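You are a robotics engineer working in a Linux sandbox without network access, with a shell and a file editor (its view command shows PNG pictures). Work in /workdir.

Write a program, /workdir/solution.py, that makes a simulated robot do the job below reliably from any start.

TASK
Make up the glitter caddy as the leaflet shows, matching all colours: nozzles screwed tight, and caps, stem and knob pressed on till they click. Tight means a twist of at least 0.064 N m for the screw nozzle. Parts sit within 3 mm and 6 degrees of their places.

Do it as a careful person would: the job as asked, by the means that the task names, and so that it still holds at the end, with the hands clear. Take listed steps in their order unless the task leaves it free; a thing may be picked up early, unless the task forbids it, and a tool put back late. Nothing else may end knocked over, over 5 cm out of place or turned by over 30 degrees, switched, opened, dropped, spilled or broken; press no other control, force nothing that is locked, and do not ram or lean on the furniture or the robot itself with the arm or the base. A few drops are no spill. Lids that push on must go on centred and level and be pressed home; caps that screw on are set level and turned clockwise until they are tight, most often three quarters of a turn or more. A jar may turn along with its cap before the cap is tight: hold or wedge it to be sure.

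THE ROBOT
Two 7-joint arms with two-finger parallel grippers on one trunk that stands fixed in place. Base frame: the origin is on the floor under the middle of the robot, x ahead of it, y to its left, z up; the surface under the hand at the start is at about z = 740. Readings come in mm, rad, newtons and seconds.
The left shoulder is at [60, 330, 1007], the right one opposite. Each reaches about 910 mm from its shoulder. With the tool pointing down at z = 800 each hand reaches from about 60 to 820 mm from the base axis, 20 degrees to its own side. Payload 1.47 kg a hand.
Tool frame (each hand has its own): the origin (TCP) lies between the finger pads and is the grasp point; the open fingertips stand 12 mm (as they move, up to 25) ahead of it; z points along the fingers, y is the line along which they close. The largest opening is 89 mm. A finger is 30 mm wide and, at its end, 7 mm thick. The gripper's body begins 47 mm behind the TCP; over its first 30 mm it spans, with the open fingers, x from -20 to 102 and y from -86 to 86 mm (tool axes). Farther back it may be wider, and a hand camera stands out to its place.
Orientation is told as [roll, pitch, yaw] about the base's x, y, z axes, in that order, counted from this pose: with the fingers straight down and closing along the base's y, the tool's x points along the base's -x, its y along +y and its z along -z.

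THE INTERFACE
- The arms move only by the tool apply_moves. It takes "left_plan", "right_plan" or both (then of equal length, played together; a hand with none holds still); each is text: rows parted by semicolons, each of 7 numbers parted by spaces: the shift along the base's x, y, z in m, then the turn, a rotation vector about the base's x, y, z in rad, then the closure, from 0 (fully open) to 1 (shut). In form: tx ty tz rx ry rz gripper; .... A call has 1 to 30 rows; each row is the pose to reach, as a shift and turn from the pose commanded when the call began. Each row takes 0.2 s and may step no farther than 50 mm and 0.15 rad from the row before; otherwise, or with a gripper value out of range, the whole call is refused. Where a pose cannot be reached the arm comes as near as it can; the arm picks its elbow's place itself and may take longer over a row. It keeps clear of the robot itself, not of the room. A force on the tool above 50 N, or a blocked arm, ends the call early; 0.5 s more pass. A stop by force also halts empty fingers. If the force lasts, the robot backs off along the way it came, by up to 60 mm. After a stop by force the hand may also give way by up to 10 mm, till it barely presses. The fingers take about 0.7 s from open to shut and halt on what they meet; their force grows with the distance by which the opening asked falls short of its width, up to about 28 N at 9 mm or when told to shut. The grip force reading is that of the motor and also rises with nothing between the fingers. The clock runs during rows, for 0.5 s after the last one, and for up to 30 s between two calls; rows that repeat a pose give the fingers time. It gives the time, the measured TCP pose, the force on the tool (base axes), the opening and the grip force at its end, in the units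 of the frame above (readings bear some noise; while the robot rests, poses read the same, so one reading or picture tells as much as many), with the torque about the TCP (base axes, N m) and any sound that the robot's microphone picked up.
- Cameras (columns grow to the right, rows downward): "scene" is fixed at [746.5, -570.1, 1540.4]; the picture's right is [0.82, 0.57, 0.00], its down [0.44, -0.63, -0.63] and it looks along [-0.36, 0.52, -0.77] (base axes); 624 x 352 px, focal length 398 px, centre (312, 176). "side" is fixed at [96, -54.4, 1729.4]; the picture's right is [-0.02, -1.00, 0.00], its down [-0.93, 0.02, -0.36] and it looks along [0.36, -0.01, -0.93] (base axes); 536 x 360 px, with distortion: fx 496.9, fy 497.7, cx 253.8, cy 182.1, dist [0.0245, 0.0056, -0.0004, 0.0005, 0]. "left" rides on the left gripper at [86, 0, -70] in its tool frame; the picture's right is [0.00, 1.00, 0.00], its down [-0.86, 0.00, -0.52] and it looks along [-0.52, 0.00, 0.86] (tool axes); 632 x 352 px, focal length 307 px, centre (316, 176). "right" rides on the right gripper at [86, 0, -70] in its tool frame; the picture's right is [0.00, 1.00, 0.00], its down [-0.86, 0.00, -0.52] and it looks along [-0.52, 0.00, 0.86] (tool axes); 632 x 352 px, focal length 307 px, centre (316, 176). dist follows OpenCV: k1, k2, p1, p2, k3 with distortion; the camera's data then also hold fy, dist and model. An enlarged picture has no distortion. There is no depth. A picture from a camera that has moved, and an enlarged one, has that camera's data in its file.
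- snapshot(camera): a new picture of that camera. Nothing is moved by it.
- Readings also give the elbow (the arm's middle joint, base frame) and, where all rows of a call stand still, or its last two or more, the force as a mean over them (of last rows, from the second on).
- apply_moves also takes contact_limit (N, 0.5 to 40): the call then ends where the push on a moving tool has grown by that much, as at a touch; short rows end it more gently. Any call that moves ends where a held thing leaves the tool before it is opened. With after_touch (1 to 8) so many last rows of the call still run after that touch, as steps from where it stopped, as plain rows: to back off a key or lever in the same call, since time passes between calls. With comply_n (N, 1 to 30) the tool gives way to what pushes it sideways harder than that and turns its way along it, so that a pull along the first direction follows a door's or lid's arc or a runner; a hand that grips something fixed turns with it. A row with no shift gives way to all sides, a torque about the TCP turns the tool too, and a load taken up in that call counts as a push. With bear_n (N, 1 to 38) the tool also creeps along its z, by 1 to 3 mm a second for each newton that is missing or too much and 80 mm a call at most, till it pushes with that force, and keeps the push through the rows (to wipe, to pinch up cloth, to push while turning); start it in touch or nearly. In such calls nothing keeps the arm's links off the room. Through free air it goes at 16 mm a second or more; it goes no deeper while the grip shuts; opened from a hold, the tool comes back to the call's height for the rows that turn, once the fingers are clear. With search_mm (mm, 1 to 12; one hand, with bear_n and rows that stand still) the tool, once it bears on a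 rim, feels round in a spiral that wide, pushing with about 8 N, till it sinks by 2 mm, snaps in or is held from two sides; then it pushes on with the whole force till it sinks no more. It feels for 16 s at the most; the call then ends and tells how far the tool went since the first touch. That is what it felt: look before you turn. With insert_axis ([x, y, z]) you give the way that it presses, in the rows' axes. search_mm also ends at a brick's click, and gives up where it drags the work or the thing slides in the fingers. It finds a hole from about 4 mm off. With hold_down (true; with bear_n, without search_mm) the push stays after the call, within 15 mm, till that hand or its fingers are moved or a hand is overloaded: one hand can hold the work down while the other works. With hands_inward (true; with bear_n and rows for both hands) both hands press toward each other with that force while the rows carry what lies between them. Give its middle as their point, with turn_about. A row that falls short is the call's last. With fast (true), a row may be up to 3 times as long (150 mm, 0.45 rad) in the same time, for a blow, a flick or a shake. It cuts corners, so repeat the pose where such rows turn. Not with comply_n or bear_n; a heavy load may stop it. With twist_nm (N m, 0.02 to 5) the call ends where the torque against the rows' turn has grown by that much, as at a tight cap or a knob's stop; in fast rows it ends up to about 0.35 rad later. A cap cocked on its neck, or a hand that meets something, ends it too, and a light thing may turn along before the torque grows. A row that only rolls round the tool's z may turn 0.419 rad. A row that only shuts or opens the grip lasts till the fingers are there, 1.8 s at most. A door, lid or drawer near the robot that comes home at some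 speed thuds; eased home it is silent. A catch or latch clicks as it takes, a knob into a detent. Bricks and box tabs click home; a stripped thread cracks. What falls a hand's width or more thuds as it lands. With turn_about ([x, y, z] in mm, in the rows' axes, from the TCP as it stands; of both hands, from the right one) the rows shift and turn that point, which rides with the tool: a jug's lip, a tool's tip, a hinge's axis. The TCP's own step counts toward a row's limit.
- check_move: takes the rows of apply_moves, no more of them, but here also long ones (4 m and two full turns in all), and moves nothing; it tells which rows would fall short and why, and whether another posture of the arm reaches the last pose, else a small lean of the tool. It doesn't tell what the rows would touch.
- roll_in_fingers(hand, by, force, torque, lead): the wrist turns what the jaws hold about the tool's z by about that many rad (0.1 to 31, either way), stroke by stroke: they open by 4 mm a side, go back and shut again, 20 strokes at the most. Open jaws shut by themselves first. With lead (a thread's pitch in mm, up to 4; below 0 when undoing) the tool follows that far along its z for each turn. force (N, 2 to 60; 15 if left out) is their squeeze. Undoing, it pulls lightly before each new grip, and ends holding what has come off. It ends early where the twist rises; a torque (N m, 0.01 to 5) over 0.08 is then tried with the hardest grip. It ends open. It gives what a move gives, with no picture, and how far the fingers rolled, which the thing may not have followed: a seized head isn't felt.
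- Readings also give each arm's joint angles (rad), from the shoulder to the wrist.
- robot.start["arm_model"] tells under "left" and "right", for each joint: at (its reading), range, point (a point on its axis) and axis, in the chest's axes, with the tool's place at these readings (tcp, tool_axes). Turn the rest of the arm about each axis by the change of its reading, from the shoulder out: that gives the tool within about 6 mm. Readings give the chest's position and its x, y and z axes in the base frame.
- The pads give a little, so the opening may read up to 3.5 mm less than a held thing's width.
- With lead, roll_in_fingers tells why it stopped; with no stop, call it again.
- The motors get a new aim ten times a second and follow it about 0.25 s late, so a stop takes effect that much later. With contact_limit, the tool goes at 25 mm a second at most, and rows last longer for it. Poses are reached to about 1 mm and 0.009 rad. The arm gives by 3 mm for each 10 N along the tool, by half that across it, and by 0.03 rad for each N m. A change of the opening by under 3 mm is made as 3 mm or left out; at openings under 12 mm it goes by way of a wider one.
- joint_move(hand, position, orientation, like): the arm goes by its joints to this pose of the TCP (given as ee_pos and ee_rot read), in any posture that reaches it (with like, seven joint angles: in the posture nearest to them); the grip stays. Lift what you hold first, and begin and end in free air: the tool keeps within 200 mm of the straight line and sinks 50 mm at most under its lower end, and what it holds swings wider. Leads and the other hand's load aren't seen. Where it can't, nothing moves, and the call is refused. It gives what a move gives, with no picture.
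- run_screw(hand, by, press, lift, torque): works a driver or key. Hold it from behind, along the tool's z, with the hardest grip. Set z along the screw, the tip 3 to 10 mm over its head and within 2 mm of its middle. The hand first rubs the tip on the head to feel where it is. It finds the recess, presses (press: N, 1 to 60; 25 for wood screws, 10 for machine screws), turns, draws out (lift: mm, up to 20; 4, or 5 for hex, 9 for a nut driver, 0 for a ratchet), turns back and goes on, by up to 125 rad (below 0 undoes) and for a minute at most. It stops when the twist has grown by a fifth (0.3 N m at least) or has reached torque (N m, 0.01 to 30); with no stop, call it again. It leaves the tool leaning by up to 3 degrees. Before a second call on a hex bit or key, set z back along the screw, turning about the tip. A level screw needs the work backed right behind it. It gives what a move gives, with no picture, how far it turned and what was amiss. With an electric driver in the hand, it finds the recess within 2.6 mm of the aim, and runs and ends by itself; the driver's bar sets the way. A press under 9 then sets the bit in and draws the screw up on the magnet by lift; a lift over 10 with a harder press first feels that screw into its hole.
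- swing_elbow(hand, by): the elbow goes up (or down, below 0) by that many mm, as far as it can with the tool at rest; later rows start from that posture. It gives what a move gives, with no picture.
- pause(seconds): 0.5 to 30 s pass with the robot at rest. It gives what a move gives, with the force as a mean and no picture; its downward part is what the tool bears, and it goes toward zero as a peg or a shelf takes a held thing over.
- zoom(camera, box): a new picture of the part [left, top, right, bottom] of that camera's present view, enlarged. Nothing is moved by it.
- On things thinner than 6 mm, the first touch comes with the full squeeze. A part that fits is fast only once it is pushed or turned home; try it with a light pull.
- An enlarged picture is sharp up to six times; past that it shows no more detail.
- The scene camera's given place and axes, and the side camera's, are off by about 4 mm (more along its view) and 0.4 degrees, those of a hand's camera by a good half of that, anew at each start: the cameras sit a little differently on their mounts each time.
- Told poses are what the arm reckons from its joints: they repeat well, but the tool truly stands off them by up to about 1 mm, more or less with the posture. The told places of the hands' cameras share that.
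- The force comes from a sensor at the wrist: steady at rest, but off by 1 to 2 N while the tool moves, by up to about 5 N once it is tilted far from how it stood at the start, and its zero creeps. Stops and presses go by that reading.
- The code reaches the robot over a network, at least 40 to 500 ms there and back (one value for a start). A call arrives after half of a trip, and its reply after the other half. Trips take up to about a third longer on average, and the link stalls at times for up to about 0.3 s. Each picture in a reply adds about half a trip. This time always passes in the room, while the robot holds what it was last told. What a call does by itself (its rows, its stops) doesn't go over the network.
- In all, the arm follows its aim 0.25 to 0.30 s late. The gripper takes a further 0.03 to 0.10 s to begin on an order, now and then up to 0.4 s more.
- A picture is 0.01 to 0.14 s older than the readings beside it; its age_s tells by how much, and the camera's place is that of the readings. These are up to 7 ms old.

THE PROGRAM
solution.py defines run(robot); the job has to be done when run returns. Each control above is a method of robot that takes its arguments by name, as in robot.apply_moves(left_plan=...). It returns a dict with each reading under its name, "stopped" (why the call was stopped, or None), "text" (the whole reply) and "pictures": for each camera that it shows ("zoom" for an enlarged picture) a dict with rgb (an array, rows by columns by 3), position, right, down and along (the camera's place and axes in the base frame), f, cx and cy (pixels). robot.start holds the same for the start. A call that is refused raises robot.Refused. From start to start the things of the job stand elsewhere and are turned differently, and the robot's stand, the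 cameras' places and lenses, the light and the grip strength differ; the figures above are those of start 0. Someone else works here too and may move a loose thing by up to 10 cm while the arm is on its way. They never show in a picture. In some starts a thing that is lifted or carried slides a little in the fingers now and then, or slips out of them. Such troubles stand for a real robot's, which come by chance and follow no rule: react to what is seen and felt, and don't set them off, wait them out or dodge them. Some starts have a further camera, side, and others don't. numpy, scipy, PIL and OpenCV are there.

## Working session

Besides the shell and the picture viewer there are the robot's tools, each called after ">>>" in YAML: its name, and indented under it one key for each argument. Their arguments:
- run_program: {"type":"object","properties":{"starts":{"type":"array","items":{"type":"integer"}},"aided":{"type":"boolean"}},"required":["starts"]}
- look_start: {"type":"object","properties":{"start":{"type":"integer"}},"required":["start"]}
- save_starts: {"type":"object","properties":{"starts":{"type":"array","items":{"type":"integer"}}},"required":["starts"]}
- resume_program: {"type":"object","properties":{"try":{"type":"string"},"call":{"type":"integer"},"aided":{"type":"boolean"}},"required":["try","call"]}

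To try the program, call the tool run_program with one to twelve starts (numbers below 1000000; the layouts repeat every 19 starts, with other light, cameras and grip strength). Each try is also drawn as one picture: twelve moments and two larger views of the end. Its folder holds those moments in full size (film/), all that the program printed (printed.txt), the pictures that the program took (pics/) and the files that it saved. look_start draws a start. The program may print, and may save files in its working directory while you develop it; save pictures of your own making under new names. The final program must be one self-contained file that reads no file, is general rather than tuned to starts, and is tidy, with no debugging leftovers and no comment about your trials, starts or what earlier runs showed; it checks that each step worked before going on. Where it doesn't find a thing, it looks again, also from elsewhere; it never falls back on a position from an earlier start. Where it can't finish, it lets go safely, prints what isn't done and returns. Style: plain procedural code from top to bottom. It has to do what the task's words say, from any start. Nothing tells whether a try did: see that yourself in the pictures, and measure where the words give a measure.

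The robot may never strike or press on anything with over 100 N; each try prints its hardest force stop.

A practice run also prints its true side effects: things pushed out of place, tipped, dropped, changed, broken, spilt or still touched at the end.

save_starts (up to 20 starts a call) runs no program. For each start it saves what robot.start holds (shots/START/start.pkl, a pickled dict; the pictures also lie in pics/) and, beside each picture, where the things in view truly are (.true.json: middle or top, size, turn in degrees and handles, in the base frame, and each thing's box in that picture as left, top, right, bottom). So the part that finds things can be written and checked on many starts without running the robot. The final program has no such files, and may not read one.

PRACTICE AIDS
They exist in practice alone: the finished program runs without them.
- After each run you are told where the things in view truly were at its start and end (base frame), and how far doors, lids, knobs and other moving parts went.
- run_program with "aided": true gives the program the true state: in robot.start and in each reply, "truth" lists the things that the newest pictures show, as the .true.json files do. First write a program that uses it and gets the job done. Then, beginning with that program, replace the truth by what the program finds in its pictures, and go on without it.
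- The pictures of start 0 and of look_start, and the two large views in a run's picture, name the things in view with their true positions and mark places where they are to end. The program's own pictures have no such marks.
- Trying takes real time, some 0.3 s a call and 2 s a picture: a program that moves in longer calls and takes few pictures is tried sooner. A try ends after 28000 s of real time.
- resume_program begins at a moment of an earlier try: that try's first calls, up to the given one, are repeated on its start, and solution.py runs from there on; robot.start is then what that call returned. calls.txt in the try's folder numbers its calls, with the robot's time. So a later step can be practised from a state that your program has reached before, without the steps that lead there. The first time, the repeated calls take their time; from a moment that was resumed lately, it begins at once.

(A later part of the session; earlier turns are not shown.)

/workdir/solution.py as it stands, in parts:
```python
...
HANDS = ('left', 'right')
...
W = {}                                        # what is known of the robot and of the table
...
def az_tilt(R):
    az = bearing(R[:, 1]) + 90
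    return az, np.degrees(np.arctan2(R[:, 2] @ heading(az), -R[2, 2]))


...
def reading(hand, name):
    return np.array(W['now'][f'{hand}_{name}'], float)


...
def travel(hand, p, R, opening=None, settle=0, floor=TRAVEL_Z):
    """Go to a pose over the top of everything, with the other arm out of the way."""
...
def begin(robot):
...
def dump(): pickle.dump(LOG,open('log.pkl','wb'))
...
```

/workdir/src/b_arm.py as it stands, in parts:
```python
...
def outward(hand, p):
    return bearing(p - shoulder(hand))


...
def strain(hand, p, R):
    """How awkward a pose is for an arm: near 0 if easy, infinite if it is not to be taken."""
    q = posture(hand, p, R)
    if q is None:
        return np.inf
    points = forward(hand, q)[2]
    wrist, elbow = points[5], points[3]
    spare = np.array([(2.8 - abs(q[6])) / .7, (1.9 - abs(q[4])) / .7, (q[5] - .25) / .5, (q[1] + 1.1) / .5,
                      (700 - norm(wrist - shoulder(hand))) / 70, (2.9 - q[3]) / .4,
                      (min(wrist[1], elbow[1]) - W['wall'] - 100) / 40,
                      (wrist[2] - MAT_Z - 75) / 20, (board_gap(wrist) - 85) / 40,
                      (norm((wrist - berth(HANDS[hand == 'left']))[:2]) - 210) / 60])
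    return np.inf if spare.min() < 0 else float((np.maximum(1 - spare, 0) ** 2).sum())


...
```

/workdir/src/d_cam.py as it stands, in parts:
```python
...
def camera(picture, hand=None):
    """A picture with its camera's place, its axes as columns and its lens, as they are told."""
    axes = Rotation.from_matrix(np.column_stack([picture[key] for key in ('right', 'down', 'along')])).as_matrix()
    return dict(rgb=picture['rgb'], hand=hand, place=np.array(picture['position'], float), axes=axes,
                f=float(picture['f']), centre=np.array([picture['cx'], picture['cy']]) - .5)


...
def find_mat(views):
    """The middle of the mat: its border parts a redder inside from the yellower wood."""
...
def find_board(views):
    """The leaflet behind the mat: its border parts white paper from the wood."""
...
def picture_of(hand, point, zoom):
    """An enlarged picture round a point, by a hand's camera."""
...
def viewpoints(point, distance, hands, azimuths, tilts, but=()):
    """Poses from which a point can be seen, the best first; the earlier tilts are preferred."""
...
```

View /workdir/v/a.png

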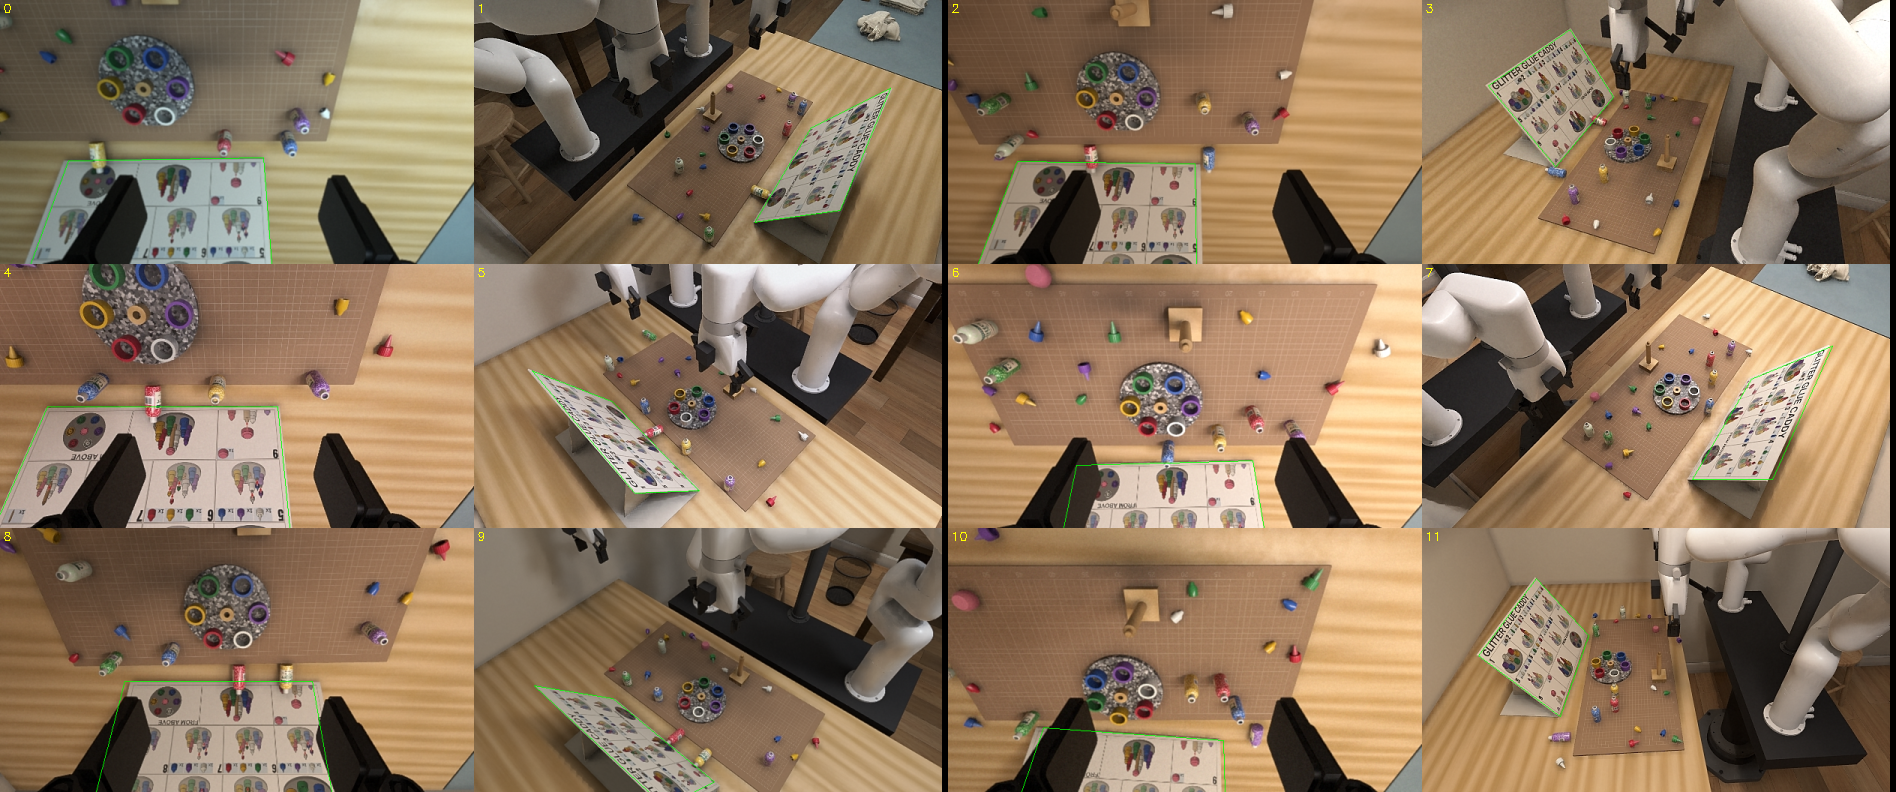

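```bash
cd /workdir && python3 - <<'E'
s=open('src/b_arm.py').read()
s=s.replace("""    return np.inf if spare.min() < 0 else float((np.maximum(1 - spare, 0) ** 2).sum())""","""    crossing = max(-wrist[1] if hand == 'left' else wrist[1], 0) / 400
    return np.inf if spare.min() < 0 else float((np.maximum(1 - spare, 0) ** 2).sum() + crossing)""")
open('src/b_arm.py','w').write(s)
E
cat > dev/e14.py <<'E'
import pickle
LOG=[]
def shot(name,point,distance,zoom,hands,azs,tilts):
    for hand,p,R in viewpoints(point,distance,hands,azs,tilts)[:3]:
        try:
            travel(hand,p,R,89,2); v=picture_of(hand,point,zoom); v.update(name=name,point=point,truth=W['now'].get('truth'),q=reading(hand,'joint angles')); LOG.append(v); return
        except Trouble as e: print(name,hand,np.round(az_tilt(R)),np.round(p),str(e)[:150])
    print('no view',name)
def run(robot):
    begin(robot); V=[camera(robot.start['pictures'][k]) for k in ('left','right','scene')]
    W['mat']=find_mat(V)[0]; W['wall']=W['mat'][1]-681; W['board']=find_board(V)
    for k,y in enumerate((270,0,-270)):
        for x in (-165,0,165)[::(-1)**k]:
            shot('tile',W['mat']+[x,y,0],430,2,HANDS,(0,180),(31,20,10,0,-10))
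    C=np.r_[[t for t in robot.start['truth'] if 'caddy' in t['name']][0]['centre'][:2],778]
    for hand in HANDS[::-1]:
        out=outward(hand,C)
        for az,d in ((-120,220),(-60,380),(0,220),(60,380),(120,220)):
            shot('cal',C,d,d/150,[hand],out+az+np.array([0,-15,15]),(31,15,0,-15))
    pickle.dump(dict(log=LOG,mat=W['mat'],board=W['board'],start={k:v for k,v in robot.start.items() if k!='pictures'}),open('log.pkl','wb'))
    print(W['now']['time_s'])
E
cat src/*.py dev/e14.py > solution.py
```

```text
(no output)
```

>>> run_program:
  starts: [19,20,21,22,23,24,25,26,27,28]
  aided: true

```text
start 19: the program ran to its end; ended at 86 s after 74 calls; force stops 0; side effects: none; picture: runs/022_start19/film.png
truly, at the start (base frame, mm): cup caddy middle [491.0, -16.0, 762.0], turned -90.0 degrees; glitter bottle middle [594.0, 112.0, 777.0], turned -176.0 degrees; glitter bottle middle [639.0, -142.0, 761.0], turned -38.0 degrees; glitter bottle middle [586.0, -334.0, 777.0], turned -15.0 degrees; glitter bottle middle [596.0, 231.0, 777.0], turned -152.0 degrees; glitter bottle middle [548.0, 245.0, 777.0], turned 23.0 degrees; glitter bottle middle [391.0, -214.0, 777.0], turned 105.0 degrees; screw nozzle middle [442.0, 208.0, 756.0], turned 49.0 degrees; nozzle cap middle [466.0, -259.0, 753.0], turned 42.0 degrees; screw nozzle middle [542.0, -295.0, 756.0], turned 11.0 degrees; nozzle cap middle [481.0, 288.0, 753.0], turned -3.0 degrees; screw nozzle middle [267.0, -128.0, 755.0], turned -151.0 degrees; nozzle cap middle [416.0, -127.0, 753.0], turned 14.0 degrees; screw nozzle middle [396.0, -402.0, 750.0], turned 120.0 degrees; nozzle cap middle [444.0, -167.0, 753.0], turned -99.0 degrees; screw nozzle middle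 [357.0, -34.0, 756.0], turned 5.0 degrees
truly, at the end (base frame, mm): cup caddy middle [491.0, -16.0, 762.0], turned -90.0 degrees; glitter bottle middle [594.0, 112.0, 777.0], turned -176.0 degrees; glitter bottle middle [639.0, -142.0, 761.0], turned -38.0 degrees; glitter bottle middle [586.0, -334.0, 777.0], turned -15.0 degrees; glitter bottle middle [596.0, 231.0, 777.0], turned -152.0 degrees; glitter bottle middle [548.0, 245.0, 777.0], turned 23.0 degrees; glitter bottle middle [391.0, -214.0, 777.0], turned 105.0 degrees; screw nozzle middle [442.0, 208.0, 756.0], turned 49.0 degrees; nozzle cap middle [466.0, -259.0, 753.0], turned 42.0 degrees; screw nozzle middle [542.0, -295.0, 756.0], turned 11.0 degrees; nozzle cap middle [481.0, 288.0, 753.0], turned -3.0 degrees; screw nozzle middle [267.0, -128.0, 755.0], turned -151.0 degrees; nozzle cap middle [416.0, -127.0, 753.0], turned 14.0 degrees; screw nozzle middle [396.0, -402.0, 750.0], turned 120.0 degrees; nozzle cap middle [444.0, -167.0, 753.0], turned -99.0 degrees; screw nozzle middle [357.0, -34.0, 756.0], turned 5.0 degrees
tile left [ 0. 31.] [ 251. -288. 1072.] joint_move was refused: it found no way there; nothing moved
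86.1

start 20: the program ran to its end; ended at 141 s after 93 calls; force stops 0; side effects: pressed on wallx- with the arm or base; picture: runs/022_start20/film.png
truly, at the start (base frame, mm): cup caddy middle [436.0, 123.0, 762.0], turned 20.0 degrees; glitter bottle middle [588.0, 53.0, 761.0], turned 68.0 degrees; glitter bottle middle [588.0, 296.0, 761.0], turned 114.0 degrees; glitter bottle middle [305.0, -113.0, 777.0], turned 16.0 degrees; glitter bottle middle [589.0, 234.0, 761.0], turned -97.0 degrees; glitter bottle middle [449.0, 424.0, 777.0], turned 141.0 degrees; glitter bottle middle [436.0, -62.0, 777.0], turned -107.0 degrees; screw nozzle middle [279.0, 439.0, 756.0], turned -13.0 degrees; nozzle cap middle [453.0, -207.0, 747.0], turned 34.0 degrees; screw nozzle middle [356.0, -129.0, 756.0], turned 49.0 degrees; nozzle cap middle [268.0, 395.0, 753.0], turned 62.0 degrees; screw nozzle middle [257.0, 257.0, 756.0], turned 30.0 degrees; nozzle cap middle [314.0, 133.0, 753.0], turned 45.0 degrees; screw nozzle middle [532.0, -237.0, 750.0], turned 108.0 degrees; nozzle cap middle [412.0, 339.0, 753.0], turned 45.0 degrees; screw nozzle middle [251.0, -98.0, 756.0], turned 96.0 degrees
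truly, at the end (base frame, mm): cup caddy middle [436.0, 123.0, 762.0], turned 20.0 degrees; glitter bottle middle [588.0, 53.0, 761.0], turned 68.0 degrees; glitter bottle middle [588.0, 296.0, 761.0], turned 114.0 degrees; glitter bottle middle [305.0, -113.0, 777.0], turned 16.0 degrees; glitter bottle middle [589.0, 234.0, 761.0], turned -97.0 degrees; glitter bottle middle [449.0, 424.0, 777.0], turned 141.0 degrees; glitter bottle middle [436.0, -62.0, 777.0], turned -107.0 degrees; screw nozzle middle [279.0, 439.0, 756.0], turned -13.0 degrees; nozzle cap middle [453.0, -207.0, 747.0], turned 34.0 degrees; screw nozzle middle [356.0, -129.0, 756.0], turned 49.0 degrees; nozzle cap middle [268.0, 395.0, 753.0], turned 62.0 degrees; screw nozzle middle [257.0, 257.0, 756.0], turned 30.0 degrees; nozzle cap middle [314.0, 133.0, 753.0], turned 45.0 degrees; screw nozzle middle [532.0, -237.0, 750.0], turned 108.0 degrees; nozzle cap middle [412.0, 339.0, 753.0], turned 45.0 degrees; screw nozzle middle [251.0, -98.0, 756.0], turned 96.0 degrees
94.] stopped in row 10 (right hand): the arm was blocked (forearm on something outside); the commanded pose is now the measured one
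cal left [226.  15.] [438. 126. 900.] stopped in row 2 (right hand): the arm was blocked (forearm on something outside); the commanded pose is now the measured one
cal left [211.  31.] [468. 142. 894.] stopped in row 2 (right hand): the arm was blocked (forearm on something outside); the commanded pose is now the measured one
no view cal
cal left [-74.  31.] [ 426.  158. 1054.] stopped in row 2 (right hand): the arm was blocked (forearm on something outside); the commanded pose is now the measured one
cal left [-89.  31.] [ 435.  160. 1054.] stopped in row 2 (right hand): the arm was blocked (forearm on something outside); the commanded pose is now the measured one
cal left [256.  31.] [ 445.  158. 1054.] stopped in row 2 (right hand): the arm was blocked (forearm on something outside); the commanded pose is now the measured one
no view cal
cal left [-14.  15.] [433. 124. 900.] stopped in row 2 (right hand): the arm was blocked (forearm on something outside); the commanded pose is now the measured one
cal left [-44.  15.] [433. 125. 900.] stopped in row 2 (right hand): the arm was blocked (forearm on something outside); the commanded pose is now the measured one
cal left [-29.  15.] [433. 125. 900.] stopped in row 2 (right hand): the arm was blocked (forearm on something outside); the commanded pose is now the measured one
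no view cal
cal left [16. 31.] [ 401.  113. 1054.] stopped in row 2 (right hand): the arm was blocked (forearm on something outside); the commanded pose is now the measured one
cal left [31. 31.] [ 405.  104. 1054.] stopped in row 2 (right hand): the arm was blocked (forearm on something outside); the commanded pose is now the measured one
cal left [46. 31.] [ 411.   97. 1054.] stopped in row 3 (right hand): the arm was blocked (forearm on something outside); the commanded pose is now the measured one
no view cal
cal left [76. 31.] [427.  87. 894.] stopped in row 3 (right hand): the arm was blocked (forearm on something outside); the commanded pose is now the measured one
cal left [76. 15.] [435. 120. 900.] stopped in row 3 (right hand): the arm was blocked (forearm on something outside); the commanded pose is now the measured one
cal left [91. 31.] [437.  86. 894.] stopped in row 3 (right hand): the arm was blocked (forearm on something outside); the commanded pose is now the measured one
no view cal
141.1

start 21: the program ran to its end; ended at 99 s after 80 calls; force stops 0; side effects: none; picture: runs/022_start21/film.png
truly, at the start (base frame, mm): cup caddy middle [490.0, 90.0, 762.0], turned -90.0 degrees; glitter bottle middle [592.0, -89.0, 777.0], turned -97.0 degrees; glitter bottle middle [601.0, 92.0, 777.0], turned -62.0 degrees; glitter bottle middle [540.0, -290.0, 752.0], turned 177.0 degrees; glitter bottle middle [607.0, 238.0, 777.0], turned 176.0 degrees; glitter bottle middle [495.0, 285.0, 777.0], turned -101.0 degrees; glitter bottle middle [592.0, -157.0, 777.0], turned -149.0 degrees; screw nozzle middle [406.0, 411.0, 756.0], turned 46.0 degrees; nozzle cap middle [427.0, -215.0, 753.0], turned -141.0 degrees; screw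 nozzle middle [583.0, -205.0, 756.0], turned 3.0 degrees; nozzle cap middle [577.0, 448.0, 747.0], turned 125.0 degrees; screw nozzle middle [325.0, 211.0, 756.0], turned 46.0 degrees; nozzle cap middle [304.0, -193.0, 753.0], turned -76.0 degrees; screw nozzle middle [364.0, -105.0, 756.0], turned -74.0 degrees; nozzle cap middle [326.0, 355.0, 753.0], turned -61.0 degrees; screw nozzle middle [327.0, -68.0, 756.0], turned -16.0 degrees
truly, at the end (base frame, mm): cup caddy middle [490.0, 90.0, 762.0], turned -90.0 degrees; glitter bottle middle [592.0, -89.0, 777.0], turned -97.0 degrees; glitter bottle middle [601.0, 92.0, 777.0], turned -62.0 degrees; glitter bottle middle [540.0, -290.0, 752.0], turned 177.0 degrees; glitter bottle middle [607.0, 238.0, 777.0], turned 176.0 degrees; glitter bottle middle [495.0, 285.0, 777.0], turned -101.0 degrees; glitter bottle middle [592.0, -157.0, 777.0], turned -149.0 degrees; screw nozzle middle [406.0, 411.0, 756.0], turned 46.0 degrees; nozzle cap middle [427.0, -215.0, 753.0], turned -141.0 degrees; screw nozzle middle [583.0, -205.0, 756.0], turned 3.0 degrees; nozzle cap middle [577.0, 448.0, 747.0], turned 125.0 degrees; screw nozzle middle [325.0, 211.0, 756.0], turned 46.0 degrees; nozzle cap middle [304.0, -193.0, 753.0], turned -76.0 degrees; screw nozzle middle [364.0, -105.0, 756.0], turned -74.0 degrees; nozzle cap middle [326.0, 355.0, 753.0], turned -61.0 degrees; screw nozzle middle [327.0, -68.0, 756.0], turned -16.0 degrees
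cal left [226.  31.] [516. 116. 894.] stopped in row 8 (right hand): the arm was blocked (forearm on something outside); the commanded pose is now the measured one
cal left [211.  31.] [522. 109. 894.] stopped in row 2 (right hand): the arm was blocked (forearm on something outside); the commanded pose is now the measured one
cal left [226.  15.] [492.  93. 900.] stopped in row 2 (right hand): the arm was blocked (forearm on something outside); the commanded pose is now the measured one
no view cal
cal left [-74.  31.] [ 480.  125. 1054.] stopped in row 2 (right hand): the arm was blocked (forearm on something outside); the commanded pose is now the measured one
cal left [-89.  31.] [ 489.  127. 1054.] stopped in row 2 (right hand): the arm was blocked (forearm on something outside); the commanded pose is now the measured one
cal left [256.  31.] [ 499.  125. 1054.] stopped in row 2 (right hand): the arm was blocked; the commanded pose is now the measured one
no view cal
cal left [-14.  15.] [487.  91. 900.] stopped in row 2 (right hand): the arm was blocked (forearm on something outside); the commanded pose is now the measured one
cal left [-44.  15.] [487.  92. 900.] stopped in row 2 (right hand): the arm was blocked (forearm on something outside); the commanded pose is now the measured one
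cal left [-29.  15.] [487.  92. 900.] stopped in row 2 (right hand): the arm was blocked (forearm on something outside); the commanded pose is now the measured one
no view cal
cal left [16. 31.] [ 455.   80. 1054.] stopped in row 3 (right hand): the arm was blocked; the commanded pose is now the measured one
cal left [31. 31.] [ 459.   71. 1054.] stopped in row 2 (right hand): the arm was blocked (forearm on something outside); the commanded pose is now the measured one
cal left [46. 31.] [ 465.   64. 1054.] stopped in row 2 (right hand): the arm was blocked (forearm on something outside); the commanded pose is now the measured one
no view cal
cal left [76. 31.] [481.  54. 894.] stopped in row 2 (right hand): the arm was blocked (forearm on something outside); the commanded pose is now the measured one
cal left [76. 15.] [489.  87. 900.] stopped in row 2 (right hand): the arm was blocked (forearm on something outside); the commanded pose is now the measured one
cal left [91. 31.] [491.  53. 894.] stopped in row 3 (right hand): the arm was blocked; the commanded pose is now the measured one
no view cal
98.4

start 22: the program ran to its end; ended at 90 s after 81 calls; force stops 0; side effects: none; picture: runs/022_start22/film.png
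truly, at the start (base frame, mm): cup caddy middle [490.0, 90.0, 762.0], turned -90.0 degrees; glitter bottle middle [639.0, 8.0, 760.0], turned 113.0 degrees; glitter bottle middle [499.0, 249.0, 777.0], turned -24.0 degrees; glitter bottle middle [500.0, -137.0, 777.0], turned 62.0 degrees; glitter bottle middle [650.0, 269.0, 752.0], turned 92.0 degrees; glitter bottle middle [542.0, 342.0, 777.0], turned -25.0 degrees; glitter bottle middle [594.0, -147.0, 777.0], turned -88.0 degrees; screw nozzle middle [535.0, 404.0, 756.0], turned 119.0 degrees; nozzle cap middle [580.0, -104.0, 753.0], turned 17.0 degrees; screw nozzle middle [422.0, -205.0, 756.0], turned -120.0 degrees; nozzle cap middle [300.0, 371.0, 753.0], turned 24.0 degrees; screw nozzle middle [462.0, -70.0, 756.0], turned 2.0 degrees; nozzle cap middle [351.0, -18.0, 753.0], turned -41.0 degrees; screw nozzle middle [505.0, -189.0, 756.0], turned 177.0 degrees; nozzle cap middle [278.0, 261.0, 747.0], turned 179.0 degrees; screw nozzle middle [642.0, -207.0, 750.0], turned -147.0 degrees
truly, at the end (base frame, mm): cup caddy middle [490.0, 90.0, 762.0], turned -90.0 degrees; glitter bottle middle [639.0, 8.0, 760.0], turned 113.0 degrees; glitter bottle middle [499.0, 249.0, 777.0], turned -24.0 degrees; glitter bottle middle [500.0, -137.0, 777.0], turned 62.0 degrees; glitter bottle middle [650.0, 269.0, 752.0], turned 92.0 degrees; glitter bottle middle [542.0, 342.0, 777.0], turned -25.0 degrees; glitter bottle middle [594.0, -147.0, 777.0], turned -88.0 degrees; screw nozzle middle [535.0, 404.0, 756.0], turned 119.0 degrees; nozzle cap middle [580.0, -104.0, 753.0], turned 17.0 degrees; screw nozzle middle [422.0, -205.0, 756.0], turned -120.0 degrees; nozzle cap middle [300.0, 371.0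, 753.0], turned 24.0 degrees; screw nozzle middle [462.0, -70.0, 756.0], turned 2.0 degrees; nozzle cap middle [351.0, -18.0, 753.0], turned -41.0 degrees; screw nozzle middle [505.0, -189.0, 756.0], turned 177.0 degrees; nozzle cap middle [278.0, 261.0, 747.0], turned 179.0 degrees; screw nozzle middle [642.0, -207.0, 750.0], turned -147.0 degrees
cal left [226.  31.] [516. 116. 894.] stopped in row 8 (right hand): the arm was blocked (forearm on something outside); the commanded pose is now the measured one
cal left [211.  31.] [522. 109. 894.] stopped in row 2 (right hand): the arm was blocked (forearm on something outside); the commanded pose is now the measured one
cal left [226.  15.] [492.  93. 900.] stopped in row 2 (right hand): the arm was blocked; the commanded pose is now the measured one
no view cal
cal left [-74.  31.] [ 480.  125. 1054.] stopped in row 2 (right hand): the arm was blocked (forearm on something outside); the commanded pose is now the measured one
cal left [-89.  31.] [ 489.  127. 1054.] stopped in row 2 (right hand): the arm was blocked; the commanded pose is now the measured one
cal left [256.  31.] [ 499.  125. 1054.] stopped in row 2 (right hand): the arm was blocked; the commanded pose is now the measured one
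no view cal
cal left [-14.  15.] [487.  91. 900.] stopped in row 2 (right hand): the arm was blocked (forearm on something outside); the commanded pose is now the measured one
cal left [-44.  15.] [487.  92. 900.] stopped in row 2 (right hand): the arm was blocked (forearm on something outside); the commanded pose is now the measured one
cal left [-29.  15.] [487.  92. 900.] stopped in row 2 (right hand): the arm was blocked (forearm on something outside); the commanded pose is now the measured one
no view cal
cal left [16. 31.] [ 455.   80. 1054.] stopped in row 2 (right hand): the arm was blocked (forearm on something outside); the commanded pose is now the measured one
cal left [31. 31.] [ 459.   71. 1054.] stopped in row 2 (right hand): the arm was blocked (forearm on something outside); the commanded pose is now the measured one
cal left [46. 31.] [ 465.   64. 1054.] stopped in row 2 (right hand): the arm was blocked (forearm on something outside); the commanded pose is now the measured one
no view cal
cal left [76. 31.] [481.  54. 894.] stopped in row 3 (right hand): the arm was blocked (forearm on something outside); the commanded pose is now the measured one
cal left [76. 15.] [489.  87. 900.] stopped in row 3 (right hand): the arm was blocked (forearm on something outside); the commanded pose is now the measured one
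cal left [91. 31.] [491.  53. 894.] stopped in row 3 (right hand): the arm was blocked; the commanded pose is now the measured one
no view cal
90.3

start 23: the program ran to its end; ended at 87 s after 76 calls; force stops 0; side effects: none; picture: runs/022_start23/film.png
truly, at the start (base frame, mm): cup caddy middle [440.0, -60.0, 762.0], turned -90.0 degrees; glitter bottle middle [589.0, -105.0, 760.0], turned -71.0 degrees; glitter bottle middle [549.0, 91.0, 777.0], turned -175.0 degrees; glitter bottle middle [346.0, -380.0, 777.0], turned -172.0 degrees; glitter bottle middle [506.0, -169.0, 777.0], turned -145.0 degrees; glitter bottle middle [590.0, 216.0, 772.0], turned 85.0 degrees; glitter bottle middle [467.0, -315.0, 777.0], turned 117.0 degrees; screw nozzle middle [362.0, 270.0, 756.0], turned -64.0 degrees; nozzle cap middle [542.0, -312.0, 753.0], turned -68.0 degrees; screw nozzle middle [449.0, -401.0, 750.0], turned -95.0 degrees; nozzle cap middle [458.0, 291.0, 747.0], turned 118.0 degrees; screw nozzle middle [396.0, -171.0, 756.0], turned 37.0 degrees; nozzle cap middle [247.0, -96.0, 753.0], turned -49.0 degrees; screw nozzle middle [468.0, -250.0, 756.0], turned 13.0 degrees; nozzle cap middle [318.0, -123.0, 753.0], turned 76.0 degrees; screw nozzle middle [276.0, -355.0, 756.0], turned 56.0 degrees
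truly, at the end (base frame, mm): cup caddy middle [440.0, -60.0, 762.0], turned -90.0 degrees; glitter bottle middle [589.0, -105.0, 760.0], turned -71.0 degrees; glitter bottle middle [549.0, 91.0, 777.0], turned -175.0 degrees; glitter bottle middle [346.0, -380.0, 777.0], turned -172.0 degrees; glitter bottle middle [506.0, -169.0, 777.0], turned -145.0 degrees; glitter bottle middle [590.0, 216.0, 772.0], turned 85.0 degrees; glitter bottle middle [467.0, -315.0, 777.0], turned 117.0 degrees; screw nozzle middle [362.0, 270.0, 756.0], turned -64.0 degrees; nozzle cap middle [542.0, -312.0, 753.0], turned -68.0 degrees; screw nozzle middle [449.0, -401.0, 750.0], turned -95.0 degrees; nozzle cap middle [458.0, 291.0, 747.0], turned 118.0 degrees; screw nozzle middle [396.0, -171.0, 756.0], turned 37.0 degrees; nozzle cap middle [247.0, -96.0, 753.0], turned -49.0 degrees; screw nozzle middle [468.0, -250.0, 756.0], turned 13.0 degrees; nozzle cap middle [318.0, -123.0, 753.0], turned 76.0 degrees; screw nozzle middle [276.0, -355.0, 756.0], turned 56.0 degrees
tile left [ 0. 31.] [ 197. -330. 1072.] joint_move was refused: it found no way there; nothing moved
87.0

start 24: the program ran to its end; ended at 100 s after 75 calls; force stops 0; side effects: none; picture: runs/022_start24/film.png
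truly, at the start (base frame, mm): cup caddy middle [490.0, -60.0, 762.0], turned -90.0 degrees; glitter bottle middle [642.0, -191.0, 752.0], turned -89.0 degrees; glitter bottle middle [542.0, 87.0, 777.0], turned -143.0 degrees; glitter bottle middle [425.0, -375.0, 777.0], turned -109.0 degrees; glitter bottle middle [547.0, 175.0, 777.0], turned -97.0 degrees; glitter bottle middle [657.0, 221.0, 753.0], turned -86.0 degrees; glitter bottle middle [579.0, -266.0, 777.0], turned -164.0 degrees; screw nozzle middle [351.0, 59.0, 756.0], turned 64.0 degrees; nozzle cap middle [365.0, -255.0, 753.0], turned -15.0 degrees; screw nozzle middle [586.0, -383.0, 756.0], turned 87.0 degrees; nozzle cap middle [465.0, 87.0, 753.0], turned 15.0 degrees; screw nozzle middle [425.0, 290.0, 750.0], turned 54.0 degrees; nozzle cap middle [489.0, -413.0, 747.0], turned 115.0 degrees; screw nozzle middle [373.0, -423.0, 750.0], turned 65.0 degrees; nozzle cap middle [487.0, 147.0, 753.0], turned 77.0 degrees; screw nozzle middle [265.0, -333.0, 750.0], turned -176.0 degrees
truly, at the end (base frame, mm): cup caddy middle [490.0, -60.0, 762.0], turned -90.0 degrees; glitter bottle middle [642.0, -191.0, 752.0], turned -89.0 degrees; glitter bottle middle [542.0, 87.0, 777.0], turned -143.0 degrees; glitter bottle middle [425.0, -375.0, 777.0], turned -109.0 degrees; glitter bottle middle [547.0, 175.0, 777.0], turned -97.0 degrees; glitter bottle middle [657.0, 221.0, 753.0], turned -86.0 degrees; glitter bottle middle [579.0, -266.0, 777.0], turned -164.0 degrees; screw nozzle middle [351.0, 59.0, 756.0], turned 64.0 degrees; nozzle cap middle [365.0, -255.0, 753.0], turned -15.0 degrees; screw nozzle middle [586.0, -383.0, 756.0], turned 87.0 degrees; nozzle cap middle [465.0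, 87.0, 753.0], turned 15.0 degrees; screw nozzle middle [425.0, 290.0, 750.0], turned 54.0 degrees; nozzle cap middle [489.0, -413.0, 747.0], turned 115.0 degrees; screw nozzle middle [373.0, -423.0, 750.0], turned 65.0 degrees; nozzle cap middle [487.0, 147.0, 753.0], turned 77.0 degrees; screw nozzle middle [265.0, -333.0, 750.0], turned -176.0 degrees
tile left [ 0. 31.] [ 247. -322. 1072.] joint_move was refused: it found no way there; nothing moved
99.5

start 25: the program ran to its end; ended at 79 s after 77 calls; force stops 0; side effects: pressed on wallx- with the arm or base; picture: runs/022_start25/film.png
truly, at the start (base frame, mm): cup caddy middle [544.0, 40.0, 762.0], turned -90.0 degrees; glitter bottle middle [656.0, -105.0, 777.0], turned -72.0 degrees; glitter bottle middle [638.0, 201.0, 777.0], turned 177.0 degrees; glitter bottle middle [519.0, -151.0, 777.0], turned -111.0 degrees; glitter bottle middle [654.0, 265.0, 777.0], turned -87.0 degrees; glitter bottle middle [563.0, 299.0, 777.0], turned 133.0 degrees; glitter bottle middle [569.0, -151.0, 777.0], turned -7.0 degrees; screw nozzle middle [323.0, -44.0, 750.0], turned 132.0 degrees; nozzle cap middle [511.0, -269.0, 753.0], turned 90.0 degrees; screw nozzle middle [608.0, -152.0, 756.0], turned 88.0 degrees; nozzle cap middle [563.0, 365.0, 753.0], turned -15.0 degrees; screw nozzle middle [445.0, 317.0, 756.0], turned -10.0 degrees; nozzle cap middle [361.0, -210.0, 753.0], turned 75.0 degrees; screw nozzle middle [428.0, -249.0, 756.0], turned 70.0 degrees; nozzle cap middle [608.0, 387.0, 747.0], turned -111.0 degrees; screw nozzle middle [392.0, -144.0, 756.0], turned -51.0 degrees
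truly, at the end (base frame, mm): cup caddy middle [544.0, 40.0, 762.0], turned -90.0 degrees; glitter bottle middle [656.0, -105.0, 777.0], turned -72.0 degrees; glitter bottle middle [638.0, 201.0, 777.0], turned 177.0 degrees; glitter bottle middle [519.0, -151.0, 777.0], turned -111.0 degrees; glitter bottle middle [654.0, 265.0, 777.0], turned -87.0 degrees; glitter bottle middle [563.0, 299.0, 777.0], turned 133.0 degrees; glitter bottle middle [569.0, -151.0, 777.0], turned -7.0 degrees; screw nozzle middle [323.0, -44.0, 750.0], turned 132.0 degrees; nozzle cap middle [511.0, -269.0, 753.0], turned 90.0 degrees; screw nozzle middle [608.0, -152.0, 756.0], turned 88.0 degrees; nozzle cap middle [563.0, 365.0, 753.0], turned -15.0 degrees; screw nozzle middle [445.0, 317.0, 756.0], turned -10.0 degrees; nozzle cap middle [361.0, -210.0, 753.0], turned 75.0 degrees; screw nozzle middle [428.0, -249.0, 756.0], turned 70.0 degrees; nozzle cap middle [608.0, 387.0, 747.0], turned -111.0 degrees; screw nozzle middle [392.0, -144.0, 756.0], turned -51.0 degrees
cal left [224.  31.] [571.  66. 894.] stopped in row 10 (right hand): the arm was blocked (forearm on something outside); the commanded pose is now the measured one
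cal left [209.  31.] [576.  58. 894.] stopped in row 2 (right hand): the arm was blocked; the commanded pose is now the measured one
cal left [224.  15.] [547.  42. 900.] stopped in row 1 (right hand): the arm was blocked (forearm on something outside); the commanded pose is now the measured one
no view cal
cal left [-76.  31.] [ 535.   75. 1054.] stopped in row 2 (right hand): the arm was blocked; the commanded pose is now the measured one
cal left [269.  31.] [ 545.   77. 1054.] stopped in row 3 (right hand): the arm was blocked (forearm on something outside); the commanded pose is now the measured one
cal left [254.  31.] [ 554.   75. 1054.] stopped in row 2 (right hand): the arm was blocked; the commanded pose is now the measured one
no view cal
cal left [-16.  15.] [541.  41. 900.] stopped in row 3 (right hand): the arm was blocked; the commanded pose is now the measured one
cal left [-46.  15.] [542.  43. 900.] stopped in row 3 (right hand): the arm was blocked; the commanded pose is now the measured one
79.1

start 26: the program ran to its end; ended at 108 s after 92 calls; force stops 0; side effects: pressed on wallx- with the arm or base; picture: runs/022_start26/film.png
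truly, at the start (base frame, mm): cup caddy middle [440.0, 140.0, 762.0], turned -90.0 degrees; glitter bottle middle [588.0, 130.0, 762.0], turned 115.0 degrees; glitter bottle middle [552.0, 240.0, 777.0], turned -146.0 degrees; glitter bottle middle [323.0, -235.0, 752.0], turned 6.0 degrees; glitter bottle middle [549.0, 47.0, 777.0], turned -99.0 degrees; glitter bottle middle [544.0, 397.0, 777.0], turned 44.0 degrees; glitter bottle middle [526.0, -187.0, 777.0], turned -88.0 degrees; screw nozzle middle [489.0, 500.0, 750.0], turned -2.0 degrees; nozzle cap middle [525.0, -130.0, 753.0], turned 48.0 degrees; screw nozzle middle [504.0, -70.0, 756.0], turned -13.0 degrees; nozzle cap middle [434.0, 416.0, 753.0], turned -10.0 degrees; screw nozzle middle [286.0, 348.0, 756.0], turned 125.0 degrees; nozzle cap middle [267.0, 101.0, 753.0], turned -18.0 degrees; screw nozzle middle [481.0, -206.0, 748.0], turned -76.0 degrees; nozzle cap middle [301.0, -31.0, 753.0], turned -16.0 degrees; screw nozzle middle [379.0, 4.0, 756.0], turned -97.0 degrees
truly, at the end (base frame, mm): cup caddy middle [440.0, 140.0, 762.0], turned -90.0 degrees; glitter bottle middle [588.0, 130.0, 762.0], turned 115.0 degrees; glitter bottle middle [552.0, 240.0, 777.0], turned -146.0 degrees; glitter bottle middle [323.0, -235.0, 752.0], turned 6.0 degrees; glitter bottle middle [549.0, 47.0, 777.0], turned -99.0 degrees; glitter bottle middle [544.0, 397.0, 777.0], turned 44.0 degrees; glitter bottle middle [526.0, -187.0, 777.0], turned -88.0 degrees; screw nozzle middle [489.0, 500.0, 750.0], turned -2.0 degrees; nozzle cap middle [525.0, -130.0, 753.0], turned 48.0 degrees; screw nozzle middle [504.0, -70.0, 756.0], turned -13.0 degrees; nozzle cap middle [434.0, 416.0, 753.0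], turned -10.0 degrees; screw nozzle middle [286.0, 348.0, 756.0], turned 125.0 degrees; nozzle cap middle [267.0, 101.0, 753.0], turned -18.0 degrees; screw nozzle middle [481.0, -206.0, 748.0], turned -76.0 degrees; nozzle cap middle [301.0, -31.0, 753.0], turned -16.0 degrees; screw nozzle middle [379.0, 4.0, 756.0], turned -97.0 degrees
94.] stopped in row 11 (right hand): the arm was blocked (forearm on something outside); the commanded pose is now the measured one
cal left [228.  15.] [442. 143. 900.] stopped in row 3 (right hand): the arm was blocked (forearm on something outside); the commanded pose is now the measured one
cal left [213.  31.] [471. 160. 894.] stopped in row 3 (right hand): the arm was blocked (forearm on something outside); the commanded pose is now the measured one
no view cal
cal left [-72.  31.] [ 428.  175. 1054.] stopped in row 2 (right hand): the arm was blocked (forearm on something outside); the commanded pose is now the measured one
cal left [-87.  31.] [ 438.  176. 1054.] stopped in row 2 (right hand): the arm was blocked (forearm on something outside); the commanded pose is now the measured one
cal left [258.  31.] [ 447.  176. 1054.] stopped in row 2 (right hand): the arm was blocked (forearm on something outside); the commanded pose is now the measured one
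no view cal
cal left [-12.  15.] [437. 141. 900.] stopped in row 3 (right hand): the arm was blocked (forearm on something outside); the commanded pose is now the measured one
cal left [-42.  15.] [437. 142. 900.] stopped in row 3 (right hand): the arm was blocked (forearm on something outside); the commanded pose is now the measured one
cal left [-27.  15.] [437. 142. 900.] stopped in row 3 (right hand): the arm was blocked (forearm on something outside); the commanded pose is now the measured one
no view cal
cal left [18. 31.] [ 405.  128. 1054.] stopped in row 3 (right hand): the arm was blocked (forearm on something outside); the commanded pose is now the measured one
cal left [33. 31.] [ 410.  120. 1054.] stopped in row 2 (right hand): the arm was blocked (forearm on something outside); the commanded pose is now the measured one
cal left [48. 31.] [ 416.  113. 1054.] stopped in row 3 (right hand): the arm was blocked (forearm on something outside); the commanded pose is now the measured one
no view cal
cal left [78. 31.] [433. 104. 894.] stopped in row 2 (right hand): the arm was blocked (forearm on something outside); the commanded pose is now the measured one
cal left [78. 15.] [439. 137. 900.] stopped in row 3 (right hand): the arm was blocked (forearm on something outside); the commanded pose is now the measured one
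cal left [93. 31.] [442. 103. 894.] stopped in row 3 (right hand): the arm was blocked (forearm on something outside); the commanded pose is now the measured one
no view cal
107.7

start 27: the program ran to its end; ended at 104 s after 81 calls; force stops 0; side effects: none; picture: runs/022_start27/film.png
truly, at the start (base frame, mm): cup caddy middle [492.0, 27.0, 762.0], turned 100.0 degrees; glitter bottle middle [607.0, 290.0, 777.0], turned 154.0 degrees; glitter bottle middle [573.0, 220.0, 777.0], turned 151.0 degrees; glitter bottle middle [424.0, -325.0, 752.0], turned 2.0 degrees; glitter bottle middle [638.0, 150.0, 759.0], turned 99.0 degrees; glitter bottle middle [547.0, 322.0, 777.0], turned -48.0 degrees; glitter bottle middle [388.0, -211.0, 777.0], turned 15.0 degrees; screw nozzle middle [369.0, 215.0, 756.0], turned 63.0 degrees; nozzle cap middle [576.0, -264.0, 753.0], turned 50.0 degrees; screw nozzle middle [493.0, -253.0, 756.0], turned 16.0 degrees; nozzle cap middle [480.0, 183.0, 753.0], turned 41.0 degrees; screw nozzle middle [315.0, 278.0, 756.0], turned -42.0 degrees; nozzle cap middle [353.0, -48.0, 753.0], turned -1.0 degrees; screw nozzle middle [508.0, -173.0, 756.0], turned -99.0 degrees; nozzle cap middle [349.0, 393.0, 747.0], turned 146.0 degrees; screw nozzle middle [633.0, -256.0, 750.0], turned 80.0 degrees
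truly, at the end (base frame, mm): cup caddy middle [492.0, 27.0, 762.0], turned 100.0 degrees; glitter bottle middle [607.0, 290.0, 777.0], turned 154.0 degrees; glitter bottle middle [573.0, 220.0, 777.0], turned 151.0 degrees; glitter bottle middle [424.0, -325.0, 752.0], turned 2.0 degrees; glitter bottle middle [638.0, 150.0, 759.0], turned 99.0 degrees; glitter bottle middle [547.0, 322.0, 777.0], turned -48.0 degrees; glitter bottle middle [388.0, -211.0, 777.0], turned 15.0 degrees; screw nozzle middle [369.0, 215.0, 756.0], turned 63.0 degrees; nozzle cap middle [576.0, -264.0, 753.0], turned 50.0 degrees; screw nozzle middle [493.0, -253.0, 756.0], turned 16.0 degrees; nozzle cap middle [480.0, 183.0, 753.0], turned 41.0 degrees; screw nozzle middle [315.0, 278.0, 756.0], turned -42.0 degrees; nozzle cap middle [353.0, -48.0, 753.0], turned -1.0 degrees; screw nozzle middle [508.0, -173.0, 756.0], turned -99.0 degrees; nozzle cap middle [349.0, 393.0, 747.0], turned 146.0 degrees; screw nozzle middle [633.0, -256.0, 750.0], turned 80.0 degrees
tile right [ 0. 31.] [ 249.  318. 1072.] joint_move was refused: it found no way there; nothing moved
cal left [220.  31.] [520.  51. 894.] stopped in row 10 (right hand): the arm was blocked (forearm on something outside); the commanded pose is now the measured one
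cal left [205.  31.] [525.  43. 894.] stopped in row 2 (right hand): the arm was blocked; the commanded pose is now the measured one
cal left [220.  15.] [495.  29. 900.] stopped in row 3 (right hand): the arm was blocked (forearm on something outside); the commanded pose is now the measured one
no view cal
cal left [-80.  31.] [ 486.   63. 1054.] stopped in row 3 (right hand): the arm was blocked; the commanded pose is now the measured one
cal left [265.  31.] [ 495.   63. 1054.] stopped in row 2 (right hand): the arm was blocked (forearm on something outside); the commanded pose is now the measured one
103.0

start 28: the program ran to its end; ended at 98 s after 76 calls; force stops 0; side effects: none; picture: runs/022_start28/film.png
truly, at the start (base frame, mm): cup caddy middle [440.0, 40.0, 762.0], turned -90.0 degrees; glitter bottle middle [535.0, -98.0, 777.0], turned 126.0 degrees; glitter bottle middle [606.0, 244.0, 752.0], turned -86.0 degrees; glitter bottle middle [463.0, -338.0, 753.0], turned -3.0 degrees; glitter bottle middle [471.0, 261.0, 777.0], turned -93.0 degrees; glitter bottle middle [518.0, 290.0, 777.0], turned -53.0 degrees; glitter bottle middle [418.0, -168.0, 777.0], turned -99.0 degrees; screw nozzle middle [305.0, 344.0, 756.0], turned -20.0 degrees; nozzle cap middle [376.0, -181.0, 753.0], turned -66.0 degrees; screw nozzle middle [528.0, -256.0, 756.0], turned -162.0 degrees; nozzle cap middle [490.0, 399.0, 747.0], turned 93.0 degrees; screw nozzle middle [272.0, -97.0, 756.0], turned -42.0 degrees; nozzle cap middle [367.0, -65.0, 753.0], turned 67.0 degrees; screw nozzle middle [523.0, -148.0, 756.0], turned -31.0 degrees; nozzle cap middle [368.0, -120.0, 753.0], turned 153.0 degrees; screw nozzle middle [227.0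, -141.0, 750.0], turned -146.0 degrees
truly, at the end (base frame, mm): cup caddy middle [440.0, 40.0, 762.0], turned -90.0 degrees; glitter bottle middle [535.0, -98.0, 777.0], turned 126.0 degrees; glitter bottle middle [606.0, 244.0, 752.0], turned -86.0 degrees; glitter bottle middle [463.0, -338.0, 753.0], turned -3.0 degrees; glitter bottle middle [471.0, 261.0, 777.0], turned -93.0 degrees; glitter bottle middle [518.0, 290.0, 777.0], turned -53.0 degrees; glitter bottle middle [418.0, -168.0, 777.0], turned -99.0 degrees; screw nozzle middle [305.0, 344.0, 756.0], turned -20.0 degrees; nozzle cap middle [376.0, -181.0, 753.0], turned -66.0 degrees; screw nozzle middle [528.0, -256.0, 756.0], turned -162.0 degrees; nozzle cap middle [490.0, 399.0, 747.0], turned 93.0 degrees; screw nozzle middle [272.0, -97.0, 756.0], turned -42.0 degrees; nozzle cap middle [367.0, -65.0, 753.0], turned 67.0 degrees; screw nozzle middle [523.0, -148.0, 756.0], turned -31.0 degrees; nozzle cap middle [368.0, -120.0, 753.0], turned 153.0 degrees; screw nozzle middle [227.0, -141.0, 750.0], turned -146.0 degrees
tile right [ 0. 31.] [ 195.  310. 1072.] joint_move was refused: it found no way there; nothing moved
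tile left [ 0. 31.] [ 195. -230. 1072.] joint_move was refused: it found no way there; nothing moved
97.0
```

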